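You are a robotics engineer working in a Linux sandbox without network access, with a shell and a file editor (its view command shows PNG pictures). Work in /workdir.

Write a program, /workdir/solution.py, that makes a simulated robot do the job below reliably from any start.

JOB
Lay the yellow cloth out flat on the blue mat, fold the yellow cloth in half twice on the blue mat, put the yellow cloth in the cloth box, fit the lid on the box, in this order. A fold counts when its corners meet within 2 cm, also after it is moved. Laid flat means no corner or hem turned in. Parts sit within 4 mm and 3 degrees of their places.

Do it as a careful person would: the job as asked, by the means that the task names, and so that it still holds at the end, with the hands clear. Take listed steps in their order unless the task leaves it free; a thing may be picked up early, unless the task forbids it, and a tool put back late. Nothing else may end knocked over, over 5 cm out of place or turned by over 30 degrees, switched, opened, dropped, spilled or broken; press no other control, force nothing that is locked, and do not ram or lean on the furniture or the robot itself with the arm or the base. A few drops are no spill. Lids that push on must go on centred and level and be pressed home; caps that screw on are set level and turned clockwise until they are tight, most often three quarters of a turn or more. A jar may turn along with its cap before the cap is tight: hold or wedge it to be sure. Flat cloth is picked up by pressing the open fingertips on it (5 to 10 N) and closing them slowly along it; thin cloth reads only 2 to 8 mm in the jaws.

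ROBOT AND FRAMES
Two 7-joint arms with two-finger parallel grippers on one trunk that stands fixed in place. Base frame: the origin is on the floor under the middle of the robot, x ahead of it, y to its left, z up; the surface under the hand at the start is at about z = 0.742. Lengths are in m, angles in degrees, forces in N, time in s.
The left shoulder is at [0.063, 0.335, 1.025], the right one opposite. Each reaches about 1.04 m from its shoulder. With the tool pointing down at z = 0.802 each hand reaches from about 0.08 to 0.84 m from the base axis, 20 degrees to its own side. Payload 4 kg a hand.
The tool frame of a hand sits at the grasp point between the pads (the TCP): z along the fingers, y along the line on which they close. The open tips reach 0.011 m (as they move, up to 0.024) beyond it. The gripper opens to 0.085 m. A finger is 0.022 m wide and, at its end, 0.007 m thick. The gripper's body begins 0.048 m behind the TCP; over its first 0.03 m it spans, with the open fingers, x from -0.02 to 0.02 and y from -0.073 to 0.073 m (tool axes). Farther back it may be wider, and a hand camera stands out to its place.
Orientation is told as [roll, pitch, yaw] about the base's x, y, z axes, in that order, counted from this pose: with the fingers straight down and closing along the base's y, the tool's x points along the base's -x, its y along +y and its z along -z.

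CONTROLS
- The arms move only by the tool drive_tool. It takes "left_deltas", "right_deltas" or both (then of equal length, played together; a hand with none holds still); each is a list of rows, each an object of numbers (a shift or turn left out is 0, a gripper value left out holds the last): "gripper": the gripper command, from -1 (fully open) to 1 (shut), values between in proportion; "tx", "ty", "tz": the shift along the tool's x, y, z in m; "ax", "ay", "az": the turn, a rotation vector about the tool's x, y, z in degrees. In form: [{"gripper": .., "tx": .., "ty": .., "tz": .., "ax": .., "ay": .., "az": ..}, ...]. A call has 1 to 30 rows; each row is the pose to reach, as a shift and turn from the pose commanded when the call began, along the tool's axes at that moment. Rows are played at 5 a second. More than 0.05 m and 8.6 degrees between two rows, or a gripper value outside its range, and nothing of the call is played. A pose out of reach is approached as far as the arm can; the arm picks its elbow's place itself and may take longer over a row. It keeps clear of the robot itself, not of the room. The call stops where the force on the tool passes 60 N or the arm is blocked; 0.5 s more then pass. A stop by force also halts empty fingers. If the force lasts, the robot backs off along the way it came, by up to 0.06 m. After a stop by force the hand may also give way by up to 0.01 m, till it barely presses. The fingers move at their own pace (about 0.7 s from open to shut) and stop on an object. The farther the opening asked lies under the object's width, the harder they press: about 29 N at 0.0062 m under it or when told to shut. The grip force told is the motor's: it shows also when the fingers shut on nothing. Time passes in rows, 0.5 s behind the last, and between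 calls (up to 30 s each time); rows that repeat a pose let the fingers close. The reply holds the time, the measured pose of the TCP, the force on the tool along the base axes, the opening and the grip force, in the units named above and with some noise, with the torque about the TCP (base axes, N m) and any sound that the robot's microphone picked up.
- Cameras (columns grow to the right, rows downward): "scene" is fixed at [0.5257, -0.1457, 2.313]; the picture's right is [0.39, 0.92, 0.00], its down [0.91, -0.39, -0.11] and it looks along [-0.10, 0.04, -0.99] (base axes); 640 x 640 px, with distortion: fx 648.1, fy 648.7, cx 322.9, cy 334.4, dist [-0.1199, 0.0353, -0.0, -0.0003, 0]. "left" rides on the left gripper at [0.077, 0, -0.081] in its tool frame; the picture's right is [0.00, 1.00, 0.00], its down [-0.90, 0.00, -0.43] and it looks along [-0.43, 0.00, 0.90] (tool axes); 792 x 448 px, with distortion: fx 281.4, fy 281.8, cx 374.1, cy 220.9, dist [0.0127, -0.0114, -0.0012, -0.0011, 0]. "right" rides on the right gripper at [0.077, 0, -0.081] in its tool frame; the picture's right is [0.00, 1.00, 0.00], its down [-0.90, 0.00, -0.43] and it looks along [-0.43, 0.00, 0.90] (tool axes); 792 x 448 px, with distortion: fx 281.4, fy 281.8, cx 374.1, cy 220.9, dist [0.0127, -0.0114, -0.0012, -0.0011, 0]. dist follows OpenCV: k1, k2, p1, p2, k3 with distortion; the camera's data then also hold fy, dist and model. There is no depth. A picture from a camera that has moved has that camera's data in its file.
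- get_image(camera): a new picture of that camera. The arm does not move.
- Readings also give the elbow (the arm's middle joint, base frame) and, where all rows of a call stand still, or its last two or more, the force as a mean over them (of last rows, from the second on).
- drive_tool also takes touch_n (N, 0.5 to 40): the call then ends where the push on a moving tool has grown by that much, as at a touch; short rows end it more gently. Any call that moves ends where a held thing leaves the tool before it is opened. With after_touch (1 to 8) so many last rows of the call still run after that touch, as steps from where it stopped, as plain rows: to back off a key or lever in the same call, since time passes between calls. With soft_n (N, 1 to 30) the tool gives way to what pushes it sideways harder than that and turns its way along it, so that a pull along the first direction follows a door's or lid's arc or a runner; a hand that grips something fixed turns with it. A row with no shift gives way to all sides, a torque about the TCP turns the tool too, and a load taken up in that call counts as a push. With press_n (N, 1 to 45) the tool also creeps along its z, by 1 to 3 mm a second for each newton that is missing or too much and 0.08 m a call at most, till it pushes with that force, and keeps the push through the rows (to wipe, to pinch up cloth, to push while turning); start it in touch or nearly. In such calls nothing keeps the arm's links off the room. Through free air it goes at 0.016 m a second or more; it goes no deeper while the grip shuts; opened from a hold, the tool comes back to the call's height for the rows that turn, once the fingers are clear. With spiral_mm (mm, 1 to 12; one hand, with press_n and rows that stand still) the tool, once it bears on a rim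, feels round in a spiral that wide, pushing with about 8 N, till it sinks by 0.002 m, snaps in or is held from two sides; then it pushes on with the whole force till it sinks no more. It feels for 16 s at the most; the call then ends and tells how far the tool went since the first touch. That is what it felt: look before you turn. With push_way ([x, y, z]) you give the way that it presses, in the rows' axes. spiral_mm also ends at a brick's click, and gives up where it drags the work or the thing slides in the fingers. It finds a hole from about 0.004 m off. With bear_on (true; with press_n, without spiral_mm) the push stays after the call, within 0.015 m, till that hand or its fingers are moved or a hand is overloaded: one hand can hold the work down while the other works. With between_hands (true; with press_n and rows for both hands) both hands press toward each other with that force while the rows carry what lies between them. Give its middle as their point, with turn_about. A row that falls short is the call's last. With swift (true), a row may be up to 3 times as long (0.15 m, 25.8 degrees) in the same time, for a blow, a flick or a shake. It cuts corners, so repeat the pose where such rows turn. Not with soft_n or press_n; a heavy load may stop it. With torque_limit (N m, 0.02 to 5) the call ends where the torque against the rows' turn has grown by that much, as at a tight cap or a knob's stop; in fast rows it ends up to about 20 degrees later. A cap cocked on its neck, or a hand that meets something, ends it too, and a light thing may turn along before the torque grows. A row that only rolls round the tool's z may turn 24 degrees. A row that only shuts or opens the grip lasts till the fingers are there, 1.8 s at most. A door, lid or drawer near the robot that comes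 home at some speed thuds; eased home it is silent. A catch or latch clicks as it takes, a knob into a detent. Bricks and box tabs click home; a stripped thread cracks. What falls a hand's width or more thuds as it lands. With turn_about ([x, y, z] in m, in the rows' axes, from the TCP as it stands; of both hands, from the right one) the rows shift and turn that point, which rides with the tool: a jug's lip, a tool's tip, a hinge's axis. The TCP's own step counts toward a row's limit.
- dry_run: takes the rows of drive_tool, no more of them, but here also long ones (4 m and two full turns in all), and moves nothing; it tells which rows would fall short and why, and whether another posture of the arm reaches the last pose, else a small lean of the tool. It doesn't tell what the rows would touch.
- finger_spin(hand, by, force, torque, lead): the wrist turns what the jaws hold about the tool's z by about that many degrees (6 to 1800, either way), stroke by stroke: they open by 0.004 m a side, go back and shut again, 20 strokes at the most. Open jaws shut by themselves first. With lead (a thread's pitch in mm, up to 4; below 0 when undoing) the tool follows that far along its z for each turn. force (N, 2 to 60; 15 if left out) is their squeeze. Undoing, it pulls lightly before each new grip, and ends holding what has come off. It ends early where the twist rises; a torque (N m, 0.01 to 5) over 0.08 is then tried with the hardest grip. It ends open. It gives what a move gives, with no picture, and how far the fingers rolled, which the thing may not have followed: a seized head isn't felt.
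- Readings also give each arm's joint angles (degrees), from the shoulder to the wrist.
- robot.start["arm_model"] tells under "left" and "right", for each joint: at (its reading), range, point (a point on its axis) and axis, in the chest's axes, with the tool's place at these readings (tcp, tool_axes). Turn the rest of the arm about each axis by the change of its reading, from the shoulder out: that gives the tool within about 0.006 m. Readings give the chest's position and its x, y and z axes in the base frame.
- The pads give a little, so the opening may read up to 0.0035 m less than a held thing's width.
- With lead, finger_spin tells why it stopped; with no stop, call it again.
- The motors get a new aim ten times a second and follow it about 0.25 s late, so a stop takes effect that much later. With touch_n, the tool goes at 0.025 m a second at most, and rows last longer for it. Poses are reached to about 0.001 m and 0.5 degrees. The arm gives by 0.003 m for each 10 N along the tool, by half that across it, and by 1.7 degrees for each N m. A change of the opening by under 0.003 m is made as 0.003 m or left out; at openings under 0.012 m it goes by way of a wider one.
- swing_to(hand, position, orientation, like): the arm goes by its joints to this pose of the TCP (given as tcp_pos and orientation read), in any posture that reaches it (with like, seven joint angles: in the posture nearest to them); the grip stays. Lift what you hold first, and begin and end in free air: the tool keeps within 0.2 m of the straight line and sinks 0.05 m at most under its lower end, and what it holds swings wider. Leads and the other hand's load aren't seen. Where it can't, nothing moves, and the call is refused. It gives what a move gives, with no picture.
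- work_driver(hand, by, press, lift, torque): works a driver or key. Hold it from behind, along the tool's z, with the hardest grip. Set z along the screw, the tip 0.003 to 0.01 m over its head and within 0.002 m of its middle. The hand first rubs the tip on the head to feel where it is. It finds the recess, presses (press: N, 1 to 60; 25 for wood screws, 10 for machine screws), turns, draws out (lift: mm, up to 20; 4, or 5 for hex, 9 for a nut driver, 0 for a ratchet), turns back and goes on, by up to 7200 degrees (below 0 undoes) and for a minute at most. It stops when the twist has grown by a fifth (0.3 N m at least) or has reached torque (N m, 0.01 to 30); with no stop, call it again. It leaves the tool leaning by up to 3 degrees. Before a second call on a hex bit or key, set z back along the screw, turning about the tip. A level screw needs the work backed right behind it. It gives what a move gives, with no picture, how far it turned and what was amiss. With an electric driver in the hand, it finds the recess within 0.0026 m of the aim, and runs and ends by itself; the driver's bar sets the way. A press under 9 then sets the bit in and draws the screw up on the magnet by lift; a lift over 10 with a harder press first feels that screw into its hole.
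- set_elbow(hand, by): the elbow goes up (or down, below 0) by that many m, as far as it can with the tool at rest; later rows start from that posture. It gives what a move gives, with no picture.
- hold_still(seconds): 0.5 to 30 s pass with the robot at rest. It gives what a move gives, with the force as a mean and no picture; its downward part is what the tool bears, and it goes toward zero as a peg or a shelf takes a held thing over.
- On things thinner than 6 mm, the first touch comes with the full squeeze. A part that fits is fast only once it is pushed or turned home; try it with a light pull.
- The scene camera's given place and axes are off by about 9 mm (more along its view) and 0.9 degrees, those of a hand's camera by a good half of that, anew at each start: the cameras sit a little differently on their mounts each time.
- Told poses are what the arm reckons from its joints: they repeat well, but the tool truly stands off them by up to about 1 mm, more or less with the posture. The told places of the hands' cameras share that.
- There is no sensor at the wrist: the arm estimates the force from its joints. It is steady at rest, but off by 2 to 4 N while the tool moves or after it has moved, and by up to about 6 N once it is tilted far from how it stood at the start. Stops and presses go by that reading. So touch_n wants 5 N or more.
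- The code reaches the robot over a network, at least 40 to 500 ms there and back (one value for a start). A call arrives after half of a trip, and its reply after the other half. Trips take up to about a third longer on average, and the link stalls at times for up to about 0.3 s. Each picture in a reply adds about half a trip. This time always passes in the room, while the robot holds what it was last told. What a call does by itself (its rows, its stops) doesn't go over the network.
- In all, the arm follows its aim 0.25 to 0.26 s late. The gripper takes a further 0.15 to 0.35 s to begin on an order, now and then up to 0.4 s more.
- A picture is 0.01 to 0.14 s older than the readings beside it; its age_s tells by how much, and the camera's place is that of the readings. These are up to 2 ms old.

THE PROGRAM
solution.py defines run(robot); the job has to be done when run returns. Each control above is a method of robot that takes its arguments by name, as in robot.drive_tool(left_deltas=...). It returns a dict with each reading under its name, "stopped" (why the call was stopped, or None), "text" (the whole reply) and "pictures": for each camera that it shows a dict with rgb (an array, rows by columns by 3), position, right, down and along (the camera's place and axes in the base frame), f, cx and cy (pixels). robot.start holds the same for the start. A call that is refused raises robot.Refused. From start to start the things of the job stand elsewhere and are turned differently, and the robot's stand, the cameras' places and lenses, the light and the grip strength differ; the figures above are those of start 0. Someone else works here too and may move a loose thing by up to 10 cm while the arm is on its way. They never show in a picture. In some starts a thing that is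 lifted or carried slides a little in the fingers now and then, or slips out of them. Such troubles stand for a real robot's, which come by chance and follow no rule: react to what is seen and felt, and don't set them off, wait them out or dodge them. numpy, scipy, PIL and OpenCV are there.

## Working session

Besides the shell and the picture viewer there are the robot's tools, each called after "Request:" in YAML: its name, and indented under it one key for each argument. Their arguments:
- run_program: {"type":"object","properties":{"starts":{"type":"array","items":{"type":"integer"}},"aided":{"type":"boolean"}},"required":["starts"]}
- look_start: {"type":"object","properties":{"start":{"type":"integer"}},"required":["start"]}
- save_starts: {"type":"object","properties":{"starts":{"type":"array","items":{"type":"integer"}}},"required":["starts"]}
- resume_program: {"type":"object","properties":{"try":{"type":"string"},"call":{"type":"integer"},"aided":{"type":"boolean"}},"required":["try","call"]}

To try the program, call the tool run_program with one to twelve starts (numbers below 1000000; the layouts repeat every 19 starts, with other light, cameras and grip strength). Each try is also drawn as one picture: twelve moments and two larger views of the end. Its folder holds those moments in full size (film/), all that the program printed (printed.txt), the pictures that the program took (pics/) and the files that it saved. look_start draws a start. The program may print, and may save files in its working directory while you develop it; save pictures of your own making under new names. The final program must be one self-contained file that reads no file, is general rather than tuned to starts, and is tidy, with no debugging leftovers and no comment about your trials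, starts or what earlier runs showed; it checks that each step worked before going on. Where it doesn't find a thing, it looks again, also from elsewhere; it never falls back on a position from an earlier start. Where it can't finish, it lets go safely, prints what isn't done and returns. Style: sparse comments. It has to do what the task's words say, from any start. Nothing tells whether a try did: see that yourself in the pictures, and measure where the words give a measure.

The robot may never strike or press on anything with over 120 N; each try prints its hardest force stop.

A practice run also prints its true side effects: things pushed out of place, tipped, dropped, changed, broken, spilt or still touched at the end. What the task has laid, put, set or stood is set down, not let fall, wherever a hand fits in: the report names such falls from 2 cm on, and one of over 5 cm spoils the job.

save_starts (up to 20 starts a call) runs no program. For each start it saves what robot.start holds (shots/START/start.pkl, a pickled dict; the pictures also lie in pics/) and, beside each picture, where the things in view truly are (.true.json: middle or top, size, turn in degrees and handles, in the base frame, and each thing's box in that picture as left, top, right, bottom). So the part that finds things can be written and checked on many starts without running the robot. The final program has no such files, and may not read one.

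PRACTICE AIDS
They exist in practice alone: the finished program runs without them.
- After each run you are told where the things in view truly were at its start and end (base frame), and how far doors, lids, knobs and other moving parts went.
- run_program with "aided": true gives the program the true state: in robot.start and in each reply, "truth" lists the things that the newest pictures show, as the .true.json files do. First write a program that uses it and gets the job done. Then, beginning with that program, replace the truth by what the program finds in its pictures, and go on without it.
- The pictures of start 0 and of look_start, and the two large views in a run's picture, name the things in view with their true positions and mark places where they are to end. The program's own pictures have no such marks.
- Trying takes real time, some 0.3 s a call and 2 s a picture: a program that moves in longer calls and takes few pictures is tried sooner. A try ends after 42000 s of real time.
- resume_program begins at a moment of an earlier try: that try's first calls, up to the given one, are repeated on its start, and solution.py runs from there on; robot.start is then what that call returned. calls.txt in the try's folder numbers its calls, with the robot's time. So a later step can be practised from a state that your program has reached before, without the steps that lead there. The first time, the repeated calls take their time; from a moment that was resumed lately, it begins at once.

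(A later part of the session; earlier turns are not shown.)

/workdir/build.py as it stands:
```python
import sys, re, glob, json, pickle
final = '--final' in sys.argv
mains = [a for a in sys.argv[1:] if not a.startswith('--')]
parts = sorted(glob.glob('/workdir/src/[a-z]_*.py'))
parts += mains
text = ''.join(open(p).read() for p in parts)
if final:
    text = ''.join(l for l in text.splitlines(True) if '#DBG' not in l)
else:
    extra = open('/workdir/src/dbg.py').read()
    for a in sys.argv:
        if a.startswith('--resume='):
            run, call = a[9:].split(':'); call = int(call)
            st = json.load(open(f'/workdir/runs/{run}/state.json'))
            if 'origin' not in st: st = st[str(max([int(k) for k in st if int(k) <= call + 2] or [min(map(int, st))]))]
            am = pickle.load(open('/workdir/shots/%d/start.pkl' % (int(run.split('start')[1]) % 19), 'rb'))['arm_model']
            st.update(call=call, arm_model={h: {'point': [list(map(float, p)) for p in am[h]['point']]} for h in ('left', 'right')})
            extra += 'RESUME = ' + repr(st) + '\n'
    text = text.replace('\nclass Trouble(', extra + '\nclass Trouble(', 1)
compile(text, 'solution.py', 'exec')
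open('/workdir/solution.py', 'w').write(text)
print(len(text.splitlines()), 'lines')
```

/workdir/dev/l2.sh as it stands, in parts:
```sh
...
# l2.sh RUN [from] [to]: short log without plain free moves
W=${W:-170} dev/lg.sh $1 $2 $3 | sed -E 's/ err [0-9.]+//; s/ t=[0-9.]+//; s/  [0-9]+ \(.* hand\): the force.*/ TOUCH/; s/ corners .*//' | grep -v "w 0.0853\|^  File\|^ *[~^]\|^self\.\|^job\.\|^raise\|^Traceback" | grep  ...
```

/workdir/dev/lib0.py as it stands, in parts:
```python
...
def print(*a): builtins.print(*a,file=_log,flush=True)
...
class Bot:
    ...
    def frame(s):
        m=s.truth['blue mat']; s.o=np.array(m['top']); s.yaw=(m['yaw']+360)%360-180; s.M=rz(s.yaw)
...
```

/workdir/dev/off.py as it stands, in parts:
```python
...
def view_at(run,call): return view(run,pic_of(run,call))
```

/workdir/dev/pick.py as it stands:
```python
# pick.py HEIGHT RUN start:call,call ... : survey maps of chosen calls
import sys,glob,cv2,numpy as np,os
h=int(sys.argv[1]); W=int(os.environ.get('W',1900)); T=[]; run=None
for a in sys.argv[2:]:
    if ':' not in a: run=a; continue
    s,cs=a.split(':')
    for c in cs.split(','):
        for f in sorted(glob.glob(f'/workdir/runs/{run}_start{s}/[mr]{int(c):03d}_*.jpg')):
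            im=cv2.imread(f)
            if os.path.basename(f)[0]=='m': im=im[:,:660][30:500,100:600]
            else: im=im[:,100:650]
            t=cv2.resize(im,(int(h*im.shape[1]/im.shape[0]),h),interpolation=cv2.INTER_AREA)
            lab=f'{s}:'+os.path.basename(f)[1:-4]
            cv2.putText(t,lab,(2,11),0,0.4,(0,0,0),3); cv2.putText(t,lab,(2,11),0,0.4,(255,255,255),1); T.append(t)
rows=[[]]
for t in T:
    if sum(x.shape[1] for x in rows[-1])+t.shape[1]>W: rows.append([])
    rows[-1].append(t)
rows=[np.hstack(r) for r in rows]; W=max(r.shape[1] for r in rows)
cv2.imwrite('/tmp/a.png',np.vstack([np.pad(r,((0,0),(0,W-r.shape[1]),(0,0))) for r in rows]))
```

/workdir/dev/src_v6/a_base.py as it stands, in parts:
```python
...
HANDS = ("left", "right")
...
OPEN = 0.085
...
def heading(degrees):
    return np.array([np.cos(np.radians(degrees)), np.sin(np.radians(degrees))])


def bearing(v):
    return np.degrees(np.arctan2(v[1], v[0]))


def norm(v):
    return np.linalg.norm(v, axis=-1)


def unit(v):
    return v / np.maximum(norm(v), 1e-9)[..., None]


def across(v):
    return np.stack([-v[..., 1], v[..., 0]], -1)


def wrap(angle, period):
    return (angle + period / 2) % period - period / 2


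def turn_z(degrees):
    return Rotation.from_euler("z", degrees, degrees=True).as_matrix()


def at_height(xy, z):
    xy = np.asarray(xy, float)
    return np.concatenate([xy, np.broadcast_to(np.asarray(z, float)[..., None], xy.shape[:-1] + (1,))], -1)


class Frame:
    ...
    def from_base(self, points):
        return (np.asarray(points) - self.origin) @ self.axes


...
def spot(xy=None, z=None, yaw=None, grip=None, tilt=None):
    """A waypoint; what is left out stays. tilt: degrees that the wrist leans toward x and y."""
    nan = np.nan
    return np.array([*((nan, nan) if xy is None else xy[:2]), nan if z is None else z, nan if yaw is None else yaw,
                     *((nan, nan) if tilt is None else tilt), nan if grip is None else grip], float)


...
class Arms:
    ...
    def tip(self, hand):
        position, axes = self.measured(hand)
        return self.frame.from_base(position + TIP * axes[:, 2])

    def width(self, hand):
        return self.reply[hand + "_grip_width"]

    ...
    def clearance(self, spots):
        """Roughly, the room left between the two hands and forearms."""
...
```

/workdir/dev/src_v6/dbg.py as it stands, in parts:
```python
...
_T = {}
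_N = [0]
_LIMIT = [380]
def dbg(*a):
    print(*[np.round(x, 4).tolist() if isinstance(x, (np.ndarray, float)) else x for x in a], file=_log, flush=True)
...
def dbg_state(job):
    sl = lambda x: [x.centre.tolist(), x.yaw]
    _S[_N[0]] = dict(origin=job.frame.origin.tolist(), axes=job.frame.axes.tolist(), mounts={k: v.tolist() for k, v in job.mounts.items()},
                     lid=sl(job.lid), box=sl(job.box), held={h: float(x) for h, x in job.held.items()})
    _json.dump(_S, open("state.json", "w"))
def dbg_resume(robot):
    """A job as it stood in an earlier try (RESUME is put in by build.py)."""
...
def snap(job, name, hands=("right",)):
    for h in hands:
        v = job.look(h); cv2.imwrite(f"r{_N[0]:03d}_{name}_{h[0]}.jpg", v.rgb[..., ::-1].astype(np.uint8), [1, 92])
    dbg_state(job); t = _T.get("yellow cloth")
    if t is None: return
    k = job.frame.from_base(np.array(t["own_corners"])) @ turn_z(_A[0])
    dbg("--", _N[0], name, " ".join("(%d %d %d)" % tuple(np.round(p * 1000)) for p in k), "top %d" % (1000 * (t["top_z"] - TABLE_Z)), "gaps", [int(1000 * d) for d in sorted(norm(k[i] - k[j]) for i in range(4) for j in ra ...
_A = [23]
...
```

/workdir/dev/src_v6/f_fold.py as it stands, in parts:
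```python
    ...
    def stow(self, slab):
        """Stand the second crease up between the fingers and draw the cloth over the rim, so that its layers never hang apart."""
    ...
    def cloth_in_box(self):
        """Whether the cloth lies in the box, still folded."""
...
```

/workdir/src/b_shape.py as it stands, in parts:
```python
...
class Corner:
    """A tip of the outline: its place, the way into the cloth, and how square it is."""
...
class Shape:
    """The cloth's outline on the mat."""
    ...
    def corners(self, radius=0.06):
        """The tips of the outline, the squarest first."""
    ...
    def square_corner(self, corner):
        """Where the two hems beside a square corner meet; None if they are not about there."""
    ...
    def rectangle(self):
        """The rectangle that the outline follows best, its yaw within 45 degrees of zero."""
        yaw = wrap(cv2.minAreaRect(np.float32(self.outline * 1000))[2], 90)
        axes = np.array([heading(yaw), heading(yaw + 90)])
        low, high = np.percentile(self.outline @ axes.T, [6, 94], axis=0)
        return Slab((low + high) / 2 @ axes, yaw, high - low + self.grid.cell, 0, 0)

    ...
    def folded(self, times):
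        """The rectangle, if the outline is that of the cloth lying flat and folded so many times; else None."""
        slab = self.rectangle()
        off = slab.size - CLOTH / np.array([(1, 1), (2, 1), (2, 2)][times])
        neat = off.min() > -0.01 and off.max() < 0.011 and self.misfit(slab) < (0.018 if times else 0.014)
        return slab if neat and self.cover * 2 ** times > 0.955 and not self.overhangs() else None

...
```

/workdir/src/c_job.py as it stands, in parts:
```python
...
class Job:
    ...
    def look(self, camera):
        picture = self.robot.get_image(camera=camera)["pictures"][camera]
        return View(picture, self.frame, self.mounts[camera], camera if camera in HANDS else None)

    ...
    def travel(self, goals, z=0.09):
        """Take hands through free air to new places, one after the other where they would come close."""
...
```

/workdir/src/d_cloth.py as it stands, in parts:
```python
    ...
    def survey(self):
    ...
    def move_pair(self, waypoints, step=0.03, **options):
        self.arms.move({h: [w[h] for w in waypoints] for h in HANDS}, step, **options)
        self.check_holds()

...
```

Request:
resume_program:
  try: "059_start6"
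  call: 138
  aided: true

```text
start 6: the program ran to its end; ended at 357 s after 22 calls; force stops 0; side effects: viewport cloth is still touched; picture: runs/061_start6/film.png
truly, at the start (base frame, m): yellow cloth middle [0.549, 0.107, 0.761], its own corners [[0.512, 0.133, 0.742], [0.448, 0.062, 0.752], [0.546, 0.023, 0.743], [0.656, 0.195, 0.743]], 29% lying open; blue mat top [0.567, 0.136, 0.742], turned -173.0 degrees; cloth box top [0.56, -0.212, 0.746], turned -83.0 degrees; box lid middle [0.563, 0.466, 0.761], turned 149.0 degrees; cloth box middle [0.56, -0.212, 0.764], turned -83.0 degrees
truly, at the end (base frame, m): yellow cloth middle [0.523, 0.2, 0.746], its own corners [[0.413, 0.219, 0.743], [0.408, 0.217, 0.744], [0.399, 0.217, 0.745], [0.405, 0.221, 0.745]], 26% lying open; blue mat top [0.567, 0.136, 0.742], turned -173.0 degrees; cloth box top [0.56, -0.212, 0.746], turned -83.0 degrees; box lid middle [0.439, 0.555, 0.761], turned -173.0 degrees; cloth box middle [0.56, -0.212, 0.764], turned -83.0 degrees; green gauge plug middle [1.031, 0.102, 0.749], turned 7.0 degrees
```

```bash
cd /workdir; grep -E "^-- |Error|Trouble" runs/061_*/log.txt | grep -v gaps
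```

```text
-- 139 up (24 -12 26) (15 -8 21) (11 7 23) (21 1 26) (95 -2 110) w 1.6 G23
-- 140 plain hang (21 -16 32) (13 -14 27) (10 -1 30) (20 -6 33) (95 -4 116) w 1.6 G19
-- 141  half (20 86 1) (19 120 0) (8 123 3) (18 127 2) (96 42 29) w 1.6 G41
-- 142  down (20 150 1) (18 161 1) (6 160 4) (18 162 3) (97 73 4) w 1.6 G17
-- 143 flatstart hang (24 -3 31) (16 4 27) (10 12 30) (18 9 32) (96 0 116) w 1.6 G20
-- 144  half (29 37 1) (20 47 0) (8 51 2) (17 54 1) (97 9 69) w 1.6 G25
-- 145  down (26 154 1) (20 160 1) (7 159 2) (15 162 3) (97 73 4) w 1.6 G19
-- 146 side hang (24 -2 29) (17 -1 27) (11 7 30) (18 5 32) (96 -1 116) w 1.6 G16
-- 147  half (8 85 1) (3 96 1) (-8 94 3) (0 102 2) (90 37 29) w 1.6 G19
-- 148  down (11 149 1) (13 159 1) (7 159 3) (18 163 2) (94 74 4) w 1.6 G15
-- 149 lateside hang (23 -3 29) (16 0 26) (11 8 30) (18 5 32) (97 -1 116) w 1.6 G16
-- 150  half (27 104 1) (22 114 1) (11 121 1) (18 124 1) (96 40 29) w 1.6 G23
-- 151  down (7 144 1) (5 153 1) (4 157 2) (12 159 2) (92 71 4) w 1.6 G15
-- 152 sideneg hang (21 2 31) (15 7 27) (11 15 31) (16 13 33) (95 1 117) w 1.6 G16
-- 153  half (55 113 1) (45 126 1) (26 129 1) (32 132 1) (102 38 29) w 1.6 G33
-- 154  down (30 158 1) (21 161 1) (4 158 1) (11 159 2) (97 73 4) w 1.6 G25
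-- 155 leanback hang (18 -6 34) (10 -2 33) (10 8 32) (15 6 34) (93 -2 118) w 1.6 G16
-- 156  half (18 87 1) (12 95 1) (7 117 1) (14 121 1) (94 35 29) w 1.6 G34
-- 157  down (12 140 1) (6 141 2) (5 158 2) (13 159 2) (93 69 4) w 1.6 G19
-- 158 latelean hang (23 -2 31) (15 2 29) (11 10 29) (16 8 32) (95 -1 116) w 1.6 G16
-- 159  half (23 98 1) (17 106 1) (8 120 1) (15 123 1) (95 38 29) w 1.6 G26
-- 160  down (19 152 1) (13 154 2) (6 159 3) (13 159 3) (96 72 4) w 1.6 G14
```

```bash
cd /workdir && W=1900 python3 dev/pick.py 295 059 1:235,244 11:134,143 13:290,299 15:164,173 8:352,361 17:258,267,288,297,318,327,350,359 13:260,269 0:141,150 8:197,206
```

```text
(no output)
```

View /tmp/a.png

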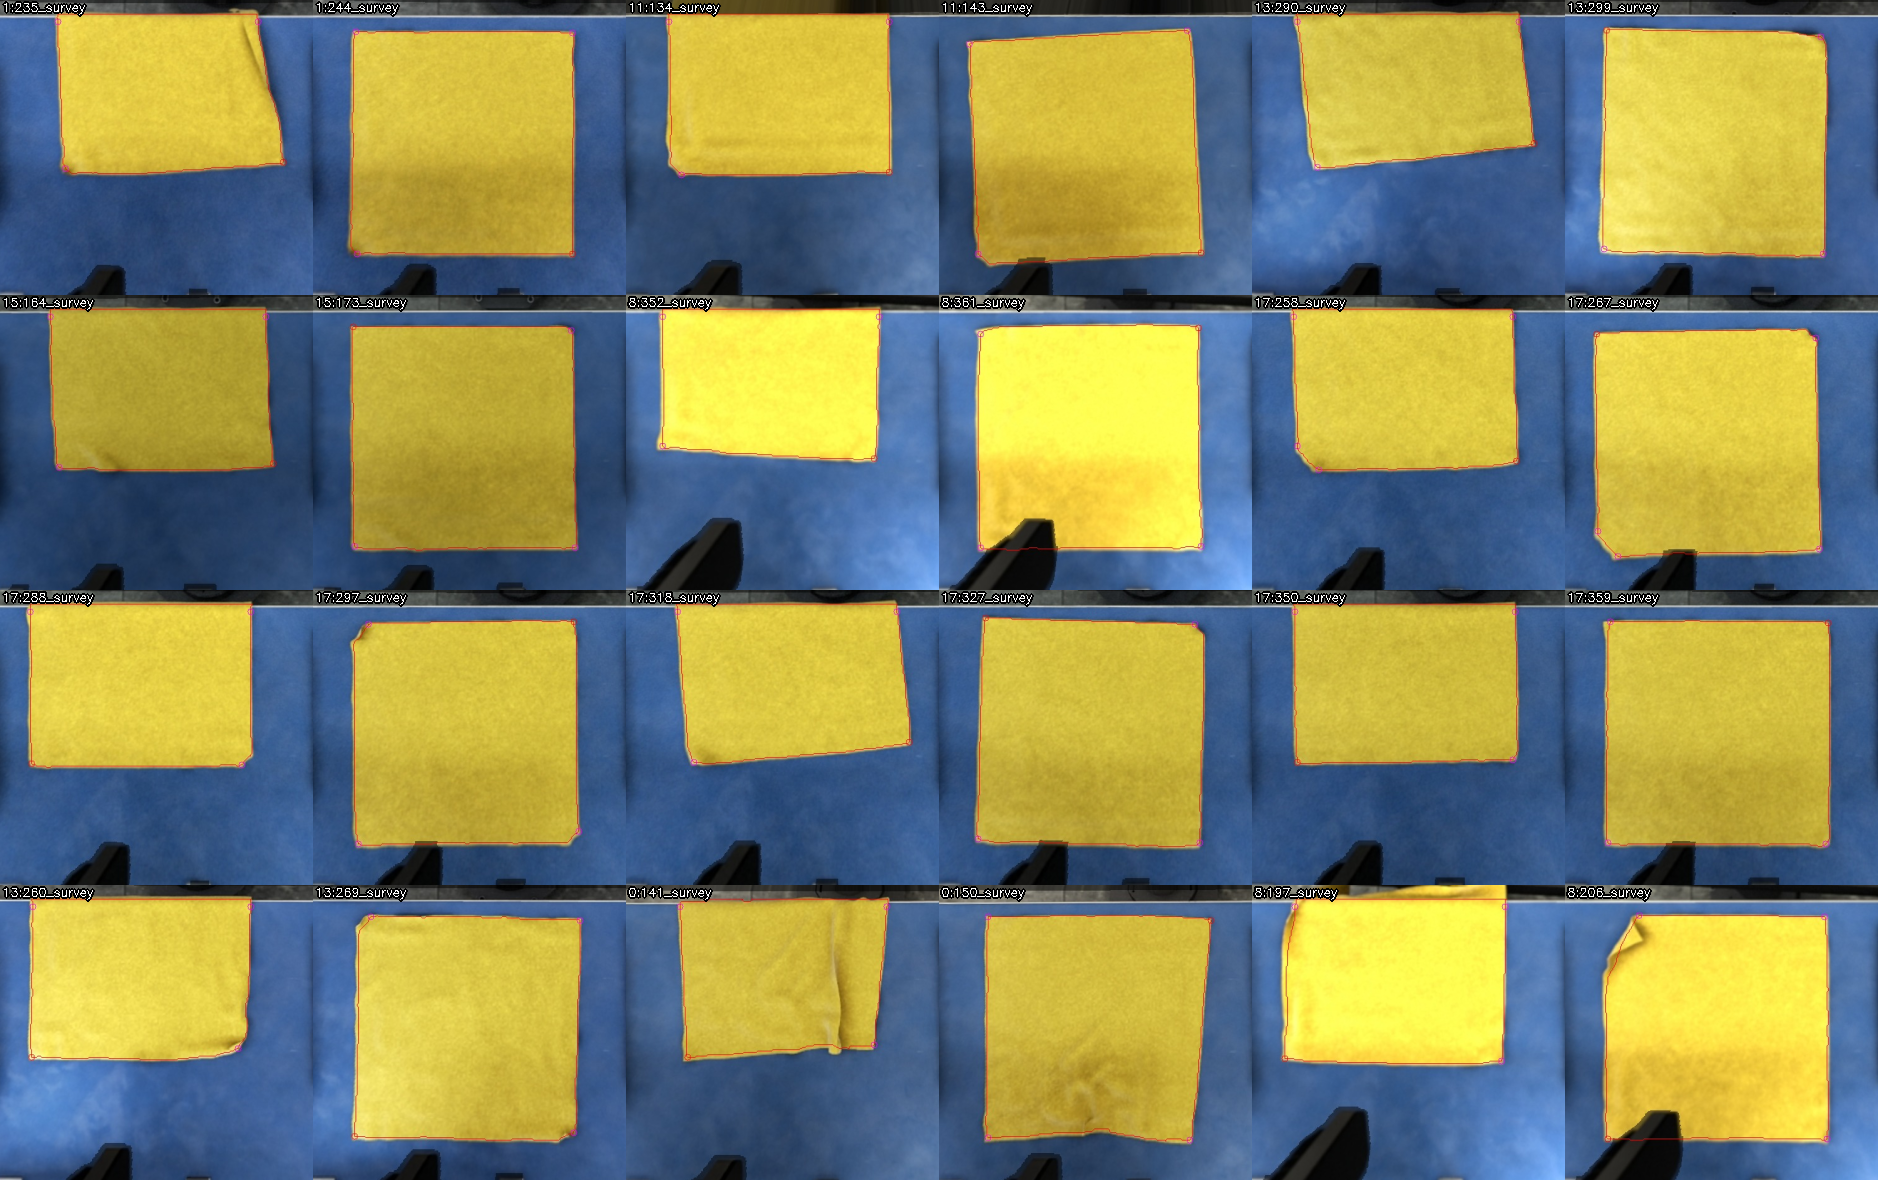

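```bash
cd /workdir && cat > dev/ears.py <<'EOF'
# ears.py RUN..: for each nearly flat survey: per corner the missing depth seen, and the true corner (inward, z)
import sys,re; sys.path.insert(0,'/workdir/dev')
from off import *
for d in sorted(sum((glob.glob(f'/workdir/runs/{r}_*') for r in sys.argv[1:]),[])):
    run=os.path.basename(d); L=open(d+'/log.txt').read().split('\n')
    for i,l in enumerate(L):
        m=re.match(r'\[(\d+)\] (survey) cover (\S+) rect (\S+)x(\S+) yaw (\S+) misfit (\S+)',l)
        if not m or 'TRUE' not in L[i+1] or float(m[3])<0.95 or float(m[7])>0.03: continue
        n=int(m[1]); k=np.array(eval(re.search(r'\[\[.*\]\]',L[i+1])[0])); sh=Shape([view_at(run,n-1),view_at(run,n)]); r=sh.rectangle(); o=[]
        for name,xy in zip(('FL','NL','NR','FR'),r.corners()):
            c=sh.square_corner(Corner(xy,unit(r.centre-xy),1)); j=norm(k[:,:2]-xy).argmin()
            o.append('%s%d %4.1f (%2d z%2d)'%(name,j,1000*((sh.outline-c.xy)@c.inward).min(),1000*(k[j,:2]-c.xy)@c.inward,1000*k[j,2]))
        print(f'{run[:3]}:{run[9:]:>2}:{n}',' | '.join(o))
EOF
python3 dev/ears.py 054 059
```

```text
054:10:126 FL3 -0.0 ( 0 z 7) | NL0  4.1 ( 1 z 1) | NR1  2.9 ( 0 z 1) | FR2  4.2 ( 1 z 1)
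054:12:135 FL3  9.8 (13 z 1) | NL2  1.4 ( 0 z 2) | NR1  1.7 ( 0 z 1) | FR0  3.7 ( 0 z 1)
054:16:169 FL2  0.0 ( 1 z 4) | NL1  1.4 (-1 z 5) | NR0  2.8 (-1 z 1) | FR3  4.2 ( 3 z 3)
054:16:345 FL2  4.9 ( 2 z 1) | NL3  5.7 ( 3 z 1) | NR0  3.6 ( 0 z 1) | FR1  4.3 ( 1 z 1)
054: 3:282 FL0  4.2 ( 4 z10) | NL1  4.2 ( 1 z 1) | NR2  4.2 ( 1 z 1) | FR3  4.2 ( 1 z 1)
054: 5:126 FL3  4.4 ( 0 z 1) | NL0  1.4 (-1 z 2) | NR1  4.2 ( 1 z 1) | FR2  5.9 ( 4 z 1)
054: 6:337 FL1  3.6 ( 0 z 1) | NL0  4.2 ( 2 z 1) | NR3  1.4 ( 1 z 7) | FR2  5.8 ( 2 z 1)
054: 7:186 FL1  4.2 ( 0 z 1) | NL0  4.3 ( 1 z 1) | NR3  4.2 ( 1 z 5) | FR2  1.4 ( 2 z 8)
059: 0:150 FL3  3.3 ( 3 z 5) | NL2  2.8 ( 0 z 3) | NR1  2.6 ( 0 z 1) | FR0  1.6 ( 0 z 3)
059: 0:159 FL3  3.3 ( 3 z 5) | NL2  1.7 ( 0 z 3) | NR1  2.6 (-2 z 1) | FR0  3.1 ( 0 z 3)
059: 1:244 FL2  1.4 ( 0 z 4) | NL3  2.8 ( 1 z 5) | NR0  4.2 ( 1 z 1) | FR1  8.5 (10 z12)
059:11:143 FL2  0.9 (-1 z 2) | NL3  4.6 ( 0 z 1) | NR0  3.2 ( 2 z 6) | FR1 11.9 (23 z 1)
059:13:269 FL3 12.6 (26 z11) | NL0  2.8 ( 1 z 1) | NR1 15.1 (22 z18) | FR2  1.5 (-3 z 2)
059:13:299 FL0  4.2 ( 1 z 2) | NL3  8.6 ( 7 z 1) | NR2  2.9 ( 0 z 1) | FR1  6.3 (-1 z 1)
059:14:161 FL2  2.8 (-4 z 1) | NL3  5.6 ( 1 z 1) | NR0  4.2 ( 3 z 1) | FR1  2.8 ( 3 z 9)
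059:15:173 FL0  2.8 ( 0 z 1) | NL1  7.1 ( 6 z15) | NR2  2.8 ( 0 z 1) | FR3  5.6 ( 3 z 1)
059:17:105 FL1  1.4 (-1 z 3) | NL2  4.2 ( 0 z 1) | NR3  2.7 ( 0 z 3) | FR0  4.2 ( 1 z 2)
059:17:267 FL0  4.2 ( 0 z 1) | NL3 11.3 (19 z12) | NR2  4.2 ( 2 z 1) | FR1 23.4 (41 z 1)
059:17:297 FL3 12.6 (18 z 1) | NL0  4.2 ( 2 z 3) | NR1 18.6 (30 z18) | FR2  5.5 ( 2 z 1)
059:17:327 FL0  6.4 ( 1 z 1) | NL3 11.5 (19 z13) | NR2  3.8 ( 2 z 3) | FR1  5.7 ( 1 z 1)
059:17:359 FL3  4.9 ( 1 z 1) | NL0  4.2 ( 3 z 3) | NR1  4.3 ( 4 z13) | FR2  4.3 ( 0 z 1)
059: 2:191 FL2  0.2 ( 0 z 4) | NL1  1.5 ( 0 z 1) | NR0  2.8 (-1 z 1) | FR3  4.2 ( 1 z 3)
059: 4:101 FL3  5.7 (-1 z 1) | NL0  1.4 ( 0 z 4) | NR1  1.4 (-1 z 1) | FR2  1.5 (-2 z 1)
059: 6:102 FL2  2.8 ( 0 z 1) | NL3  5.7 ( 3 z 1) | NR0  2.8 ( 1 z 2) | FR1  1.4 (-2 z 2)
059: 8:238 FL2  2.9 (-1 z 1) | NL1  4.2 ( 1 z 1) | NR0  3.9 ( 1 z 1) | FR3  2.8 ( 0 z 1)
059: 8:361 FL1  2.9 ( 0 z 6) | NL2  4.3 ( 1 z 1) | NR3  9.1 (10 z15) | FR0  4.2 ( 1 z 2)
059: 9:246 FL3  4.3 ( 1 z 3) | NL0  5.6 ( 1 z 1) | NR1  1.7 (-1 z 2) | FR2  4.2 ( 1 z 1)
059: 9:343 FL3  7.2 ( 3 z 1) | NL0  4.3 ( 1 z 1) | NR1  8.5 ( 4 z 1) | FR2  5.5 ( 2 z 1)
```

```bash
cd /workdir && cat > dev/x27.py <<'EOF'

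def run(robot):
    job = self = dbg_resume(robot); arms = job.arms; _LIMIT[0] = _N[0] + 90
    try:
        arms.at["right"][3] = wrap(arms.at["right"][3], 360)
        S = {h: a.copy() for h, a in arms.at.items()}
        out = unit(S["left"][:2] - S["right"][:2]); way = -across(out); mid = (S["left"][:2] + S["right"][:2]) / 2
        def T(n):
            _A[0] = bearing(arms.tip("left") - arms.tip("right"))
            k = (job.frame.from_base(np.array(_T["yellow cloth"]["own_corners"] + [_T["yellow cloth"]["centre"]])) - at_height(arms.tip("right")[:2], 0)) @ turn_z(_A[0])
            dbg("--", _N[0], n, " ".join("(%d %d %d)" % tuple(np.round(p * 1000)) for p in k), "w %.1f" % (1000 * arms.width("right")), "G%d" % (1000 * norm(k[:4, None] - k[:4]).max()), "clear %.3f" % arms.clearance(arms.at)); dbg_state(job)
        def at(ahead, z, turn=0, lean=0, grip=None):
            R = turn_z(turn)[:2, :2]
            return {h: spot(mid + ahead * way + R @ (S[h][:2] - mid), z, S[h][3] + turn, grip, R @ (S[h][4:6] + (h == "right") * lean * way)) for h in HANDS}
        self.move_pair([at(0, z) for z in (0.14, 0.15, 0.16, 0.17, 0.185, 0.185, 0.185)], 0.015); T("up")
        P = ((-0.16, 0.172), (-0.12, 0.155), (-0.03, 0.09), (0.02, 0.04), (0.06, 0.016), (0.1, 0.012))
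        for name, turns, leans in (("turn15", (0, 0, -3, -7, -11, -15), (0,) * 6),
                                   ("turn25", (0, 0, -3, -10, -17, -25), (0,) * 6),
                                   ("lean", (0,) * 6, (0, 0, 0, 15, 35, 40)),
                                   ("turn15lean", (0, 0, -3, -7, -11, -15), (0, 0, 0, 15, 35, 40))):
            path = [at(*p, t, l) for p, t, l in zip(P, turns, leans)]
            if name != "turn15": self.move_pair([at(0.04, 0.05)], 0.02)
            self.move_pair([at(-0.16, 0.19)] * 6, 0.02); T(name + " hang")
            self.move_pair(path[:4], 0.015); T(" half")
            self.move_pair(path[4:], 0.015); T(" down")
        self.held = {}
        for e in (at(0.112, 0.017, -15, 32, 0.03), at(0.127, 0.012, -15, 0, 0.06), at(0.15, 0.012, -15), at(0.15, 0.07, -15)):
            self.move_pair([e], 0.01); T("end")
        shape = self.survey()
        self.stow(shape.folded(2)); dbg(self.cloth_in_box())
        slab = Shape([self.look("right")], 0.007).rectangle(); c = slab.corners()[1]
        for yaw, z in ((-45, 0.075), (-45, 0.13)):
            self.travel({"right": spot(c + 0.035 * heading(yaw), z, yaw, OPEN, (0, 0))}); snap(self, "top")
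    except Exception:
        dbg(_tb.format_exc()); print(_tb.format_exc()[-60:])
EOF
python3 build.py dev/x27.py --resume=059_start6:138
```

```text
1544 lines
```

Request:
resume_program:
  try: "059_start6"
  call: 138
  aided: true

```text
start 6: the program ran to its end; ended at 395 s after 50 calls; force stops 0; side effects: none; picture: runs/062_start6/film.png
truly, at the start (base frame, m): yellow cloth middle [0.549, 0.107, 0.761], its own corners [[0.512, 0.133, 0.742], [0.448, 0.062, 0.752], [0.546, 0.023, 0.743], [0.656, 0.195, 0.743]], 29% lying open; blue mat top [0.567, 0.136, 0.742], turned -173.0 degrees; cloth box top [0.56, -0.212, 0.746], turned -83.0 degrees; box lid middle [0.563, 0.466, 0.761], turned 149.0 degrees; cloth box middle [0.56, -0.212, 0.764], turned -83.0 degrees
truly, at the end (base frame, m): yellow cloth middle [0.557, -0.211, 0.75], its own corners [[0.472, -0.127, 0.747], [0.471, -0.117, 0.748], [0.469, -0.123, 0.75], [0.47, -0.156, 0.75]], 27% lying open; blue mat top [0.567, 0.136, 0.742], turned -173.0 degrees; cloth box top [0.56, -0.212, 0.746], turned -83.0 degrees; box lid middle [0.439, 0.555, 0.761], turned -173.0 degrees; cloth box middle [0.56, -0.212, 0.764], turned -83.0 degrees; flanged steel tube middle [0.457, 0.779, 0.77], turned -83.0 degrees; short steel stub middle [0.378, 0.765, 0.758], turned -83.0 degrees; small copper blank middle [0.562, 0.772, 0.77], turned 7.0 degrees; flanged steel tube middle [0.379, 0.84, 0.77], turned -83.0 degrees; bronze bellows middle [0.458, 0.854, 0.777], turned -83.0 degrees; small copper blank middle [0.557, 0.816, 0.77], turned 7.0 degrees; large steel blank middle [0.552, 0.86, 0.777], turned 6.0 degrees
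```

```bash
cd /workdir; grep -E "^-- |Error|Trouble" runs/062_*/log.txt | sed 's/ gaps.*//'; python3 dev/f2.py 062; ls runs/062_start6/*.jpg; python3 -c "
import cv2,glob,numpy as np
cv2.imwrite('/tmp/a.png',np.hstack([cv2.imread(f) for f in sorted(glob.glob('runs/062_start6/r*top*'))]))"
```

```text
-- 139 up (23 -13 26) (13 -9 21) (10 5 24) (21 0 26) (95 -2 110) w 1.6 G22 clear 0.031
-- 140 turn15 hang (23 -17 32) (14 -15 27) (11 -1 29) (21 -6 32) (95 -5 116) w 1.6 G20 clear -0.002
-- 141  half (6 113 1) (10 137 1) (0 145 3) (9 147 2) (92 59 11) w 1.6 G34 clear 0.020
-- 142  down (5 141 1) (9 159 1) (4 159 3) (16 161 2) (93 73 4) w 1.6 G22 clear 0.015
-- 144 turn25 hang (23 -5 31) (16 1 26) (12 9 30) (19 6 32) (96 -2 116) w 1.6 G17 clear -0.002
-- 145  half (3 113 1) (7 133 1) (-2 138 2) (6 142 2) (91 57 11) w 1.6 G28 clear 0.014
-- 146  down (-1 138 1) (3 156 1) (6 158 3) (16 160 3) (92 73 4) w 1.6 G27 clear -0.007
-- 148 lean hang (25 -5 31) (18 2 27) (11 11 30) (19 7 32) (97 -1 116) w 1.6 G21 clear -0.002
-- 149  half (28 130 0) (24 147 1) (7 149 2) (15 152 2) (97 60 12) w 1.6 G28 clear 0.035
-- 150  down (23 154 1) (20 163 1) (5 158 3) (14 160 3) (97 73 4) w 1.6 G18 clear 0.049
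-- 152 turn15lean hang (25 -6 31) (18 5 27) (10 13 30) (17 10 32) (97 -2 116) w 1.6 G23 clear -0.002
-- 153  half (12 123 1) (12 139 1) (-1 141 2) (7 143 2) (93 59 12) w 1.6 G22 clear 0.035
-- 154  down (10 147 1) (12 163 1) (5 159 3) (14 159 3) (94 73 4) w 1.6 G15 clear 0.049
-- 155 end (7 159 1) (8 171 1) (0 168 3) (9 169 4) (90 84 4) w 29.6 G12 clear 0.044
-- 156 end (4 173 1) (5 186 1) (-3 182 3) (6 183 4) (87 98 3) w 60.0 G12 clear 0.018
-- 157 end (-3 195 1) (-2 208 1) (-10 204 3) (-1 205 4) (81 120 4) w 60.0 G12 clear 0.021
-- 158 end (-2 196 1) (-1 208 1) (-9 205 3) (0 206 4) (81 121 4) w 60.0 G12 clear 0.021
-- 172 gather (-74 115 1) (-74 126 2) (-81 120 3) (-72 121 4) top 33
-- 173 drawn (-95 30 1) (-89 41 2) (-98 38 3) (-95 25 4) top 51
-- 174 drawn (-186 -208 5) (-183 -198 6) (-189 -201 8) (-190 -218 7) top 36
-- 183 boxed (-123 -252 5) (-123 -242 6) (-126 -247 8) (-129 -280 8) top 34
-- 186 top (-123 -252 5) (-123 -242 6) (-126 -247 8) (-129 -280 8) top 34
-- 188 top (-123 -252 5) (-123 -242 6) (-126 -247 8) (-129 -280 8) top 34
6 [161]Q 0(1 -8 1) 1(2 4 1) 2(-6 1 3) 3(3 2 4) G12 [182]BOX 0(2 3 5) 1(1 13 6) 2(-1 8 8) 3(-2 -25 8) G38
runs/062_start6/m161_survey.jpg
runs/062_start6/m182_boxed.jpg
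runs/062_start6/r172_gather_r.jpg
runs/062_start6/r183_boxed_r.jpg
runs/062_start6/r186_top_r.jpg
runs/062_start6/r188_top_r.jpg
```

View /tmp/a.png

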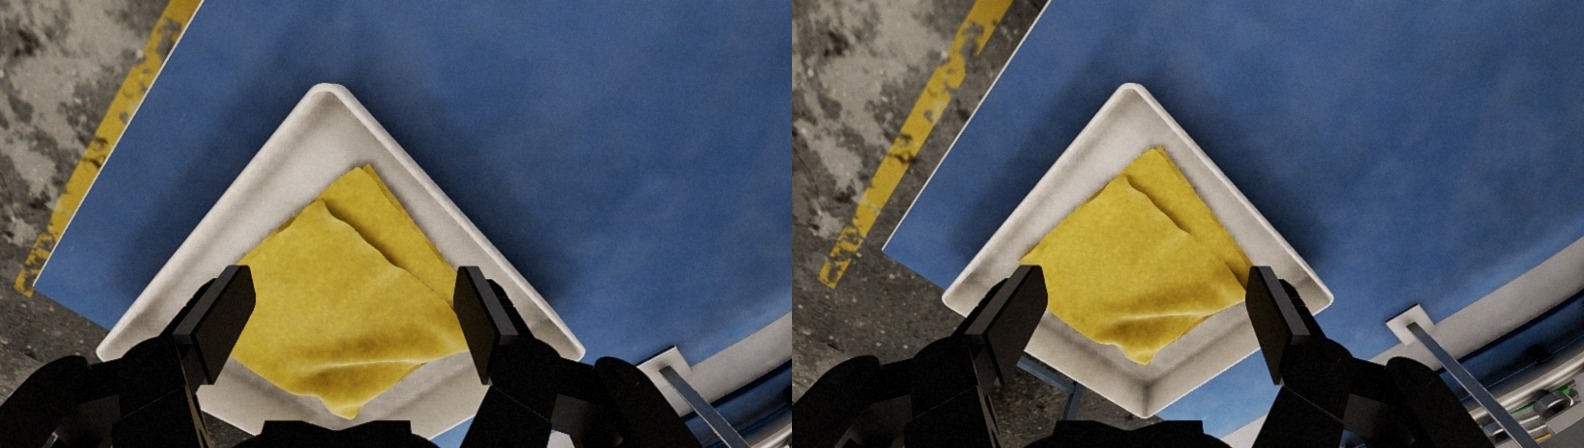

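```bash
cd /workdir && python3 -c "
import cv2,glob,numpy as np
T=[]
for r in ['062_start6','059_start0','059_start11','059_start1','059_start2','059_start4']:
    f=glob.glob(f'runs/{r}/r*gather*')[0]; im=cv2.imread(f)[100:400,150:700].copy(); cv2.putText(im,r,(3,14),0,0.5,(255,255,255),1); T.append(im)
cv2.imwrite('/tmp/a.png',np.vstack([np.hstack(T[:3]),np.hstack(T[3:])]))"; grep -E "#1(6[6-9]|7[0-9]|80) " runs/062_start6/log.txt | sed -E 's/ err [0-9.]+//; s/ q \[[^]]*\]//' | cut -c1-130; sed -n '/def stow/,/def cloth_in/p' dev/src_v4/f_fold.py
```

```text
    #167 t=358.9 r [0.0231, -0.0322, 0.0501] yaw -163 F [-1.0, 1.3, -0.6] w 0.04 0.2 
    #168 t=360.1 r [0.0237, -0.0322, 0.0137] yaw -163 F [-1.4, 0.3, -0.2] w 0.04 0.1 
    #169 t=362.1 r [0.0238, -0.0317, -0.0018] yaw -163 F [-1.1, 0.8, 1.5] w 0.04 0.1 stopped in row 6 (right hand): the force on t
    #170 t=364.9 r [0.0211, -0.0201, 0.001] yaw -163 F [-0.9, -0.7, 4.3] w 0.0108 29.6 
    #171 t=366.2 r [0.0193, -0.0197, 0.0149] yaw -163 F [-0.3, 1.0, -1.5] w 0.0096 27.8 
    #173 t=369.8 r [-0.0472, -0.1561, 0.0346] yaw -180 F [-0.7, 0.4, -0.4] w 0.0096 28.2 
    #174 t=375.1 r [-0.0461, -0.4108, 0.0178] yaw -180 F [-1.7, -0.6, -0.5] w 0.0096 28.1 
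    #175 t=376.0 r [-0.0458, -0.4103, 0.0128] yaw -180 F [-1.4, 0.4, 0.4] w 0.0096 28.2 
    #176 t=377.6 r [-0.0451, -0.4107, 0.0063] yaw -180 F [-0.8, 1.7, 2.2] w 0.0096 28.1 stopped in row 4 (right hand): the force o
    #177 t=379.5 r [-0.0462, -0.4246, 0.0044] yaw -180 F [-0.5, 2.8, 1.4] w 0.0308 0.7 
    #178 t=380.8 r [-0.0461, -0.4256, 0.0593] yaw -180 F [-2.2, 0.2, -0.9] w 0.0304 0.1 
    #179 t=383.3 r [-0.0467, -0.4348, 0.0169] yaw -180 F [-0.8, 1.5, -1.8] w 0.0 24.6 
    #180 t=389.7 r [-0.0472, -0.3444, 0.2696] yaw -2 F [-1.1, 0.1, -0.8] w 0.0848 0.0 
    def stow(self, slab):
        """Gather all layers at the second crease and lay the cloth in the box."""
        body = heading(slab.yaw + 90)
        edge = slab.centre - body * slab.size[1] / 2
        self.park("left")
        self.measure_box()
        self.travel({"right": spot(edge + 0.03 * body, 0.09, slab.yaw - 180, 0.065, (0, 0))})
        seen = Shape([self.look("right")]).hem_near(edge)
        if norm(seen.xy - edge) > 0.008:
            raise Trouble("the cloth is no longer where it was seen")
        self.move(0.03, right=spot(seen.xy + 0.0275 * body, 0.05, tilt=-1.5 * body))
        self.pinch_here(["right"], 0.004, body, thickest=0.02)
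        snap(self, "gather")  #DBG
        if self.arms.width("right") < FOUR_LAYERS:
            self.release(0.07, body)
            raise Trouble("the fingers did not gather all layers")
        box, body = self.box, heading(self.box.yaw + 90)
        self.move(0.02, right=[spot(z=0.18), spot(box.centre + 0.105 * body, yaw=box.yaw - 180, tilt=-1.5 * body)])
        self.check_holds()
        self.move(0.015, right=[spot(box.centre + way * body, z) for way, z in ((0.105, 0.13), (0.075, 0.11), (0.01, 0.055), (-0.03, 0.02))])
        self.check_holds()
        self.release(0.07, body)
        self.move(0.02, right=[spot(box.centre - 0.053 * body, grip=0), spot(z=0.035)])
        self.move(0.008, right=[spot(box.centre - 0.06 * body, 0.012), spot(z=0.03)])
        _A[0] = 0  #DBG

    def cloth_in_box(self):
```

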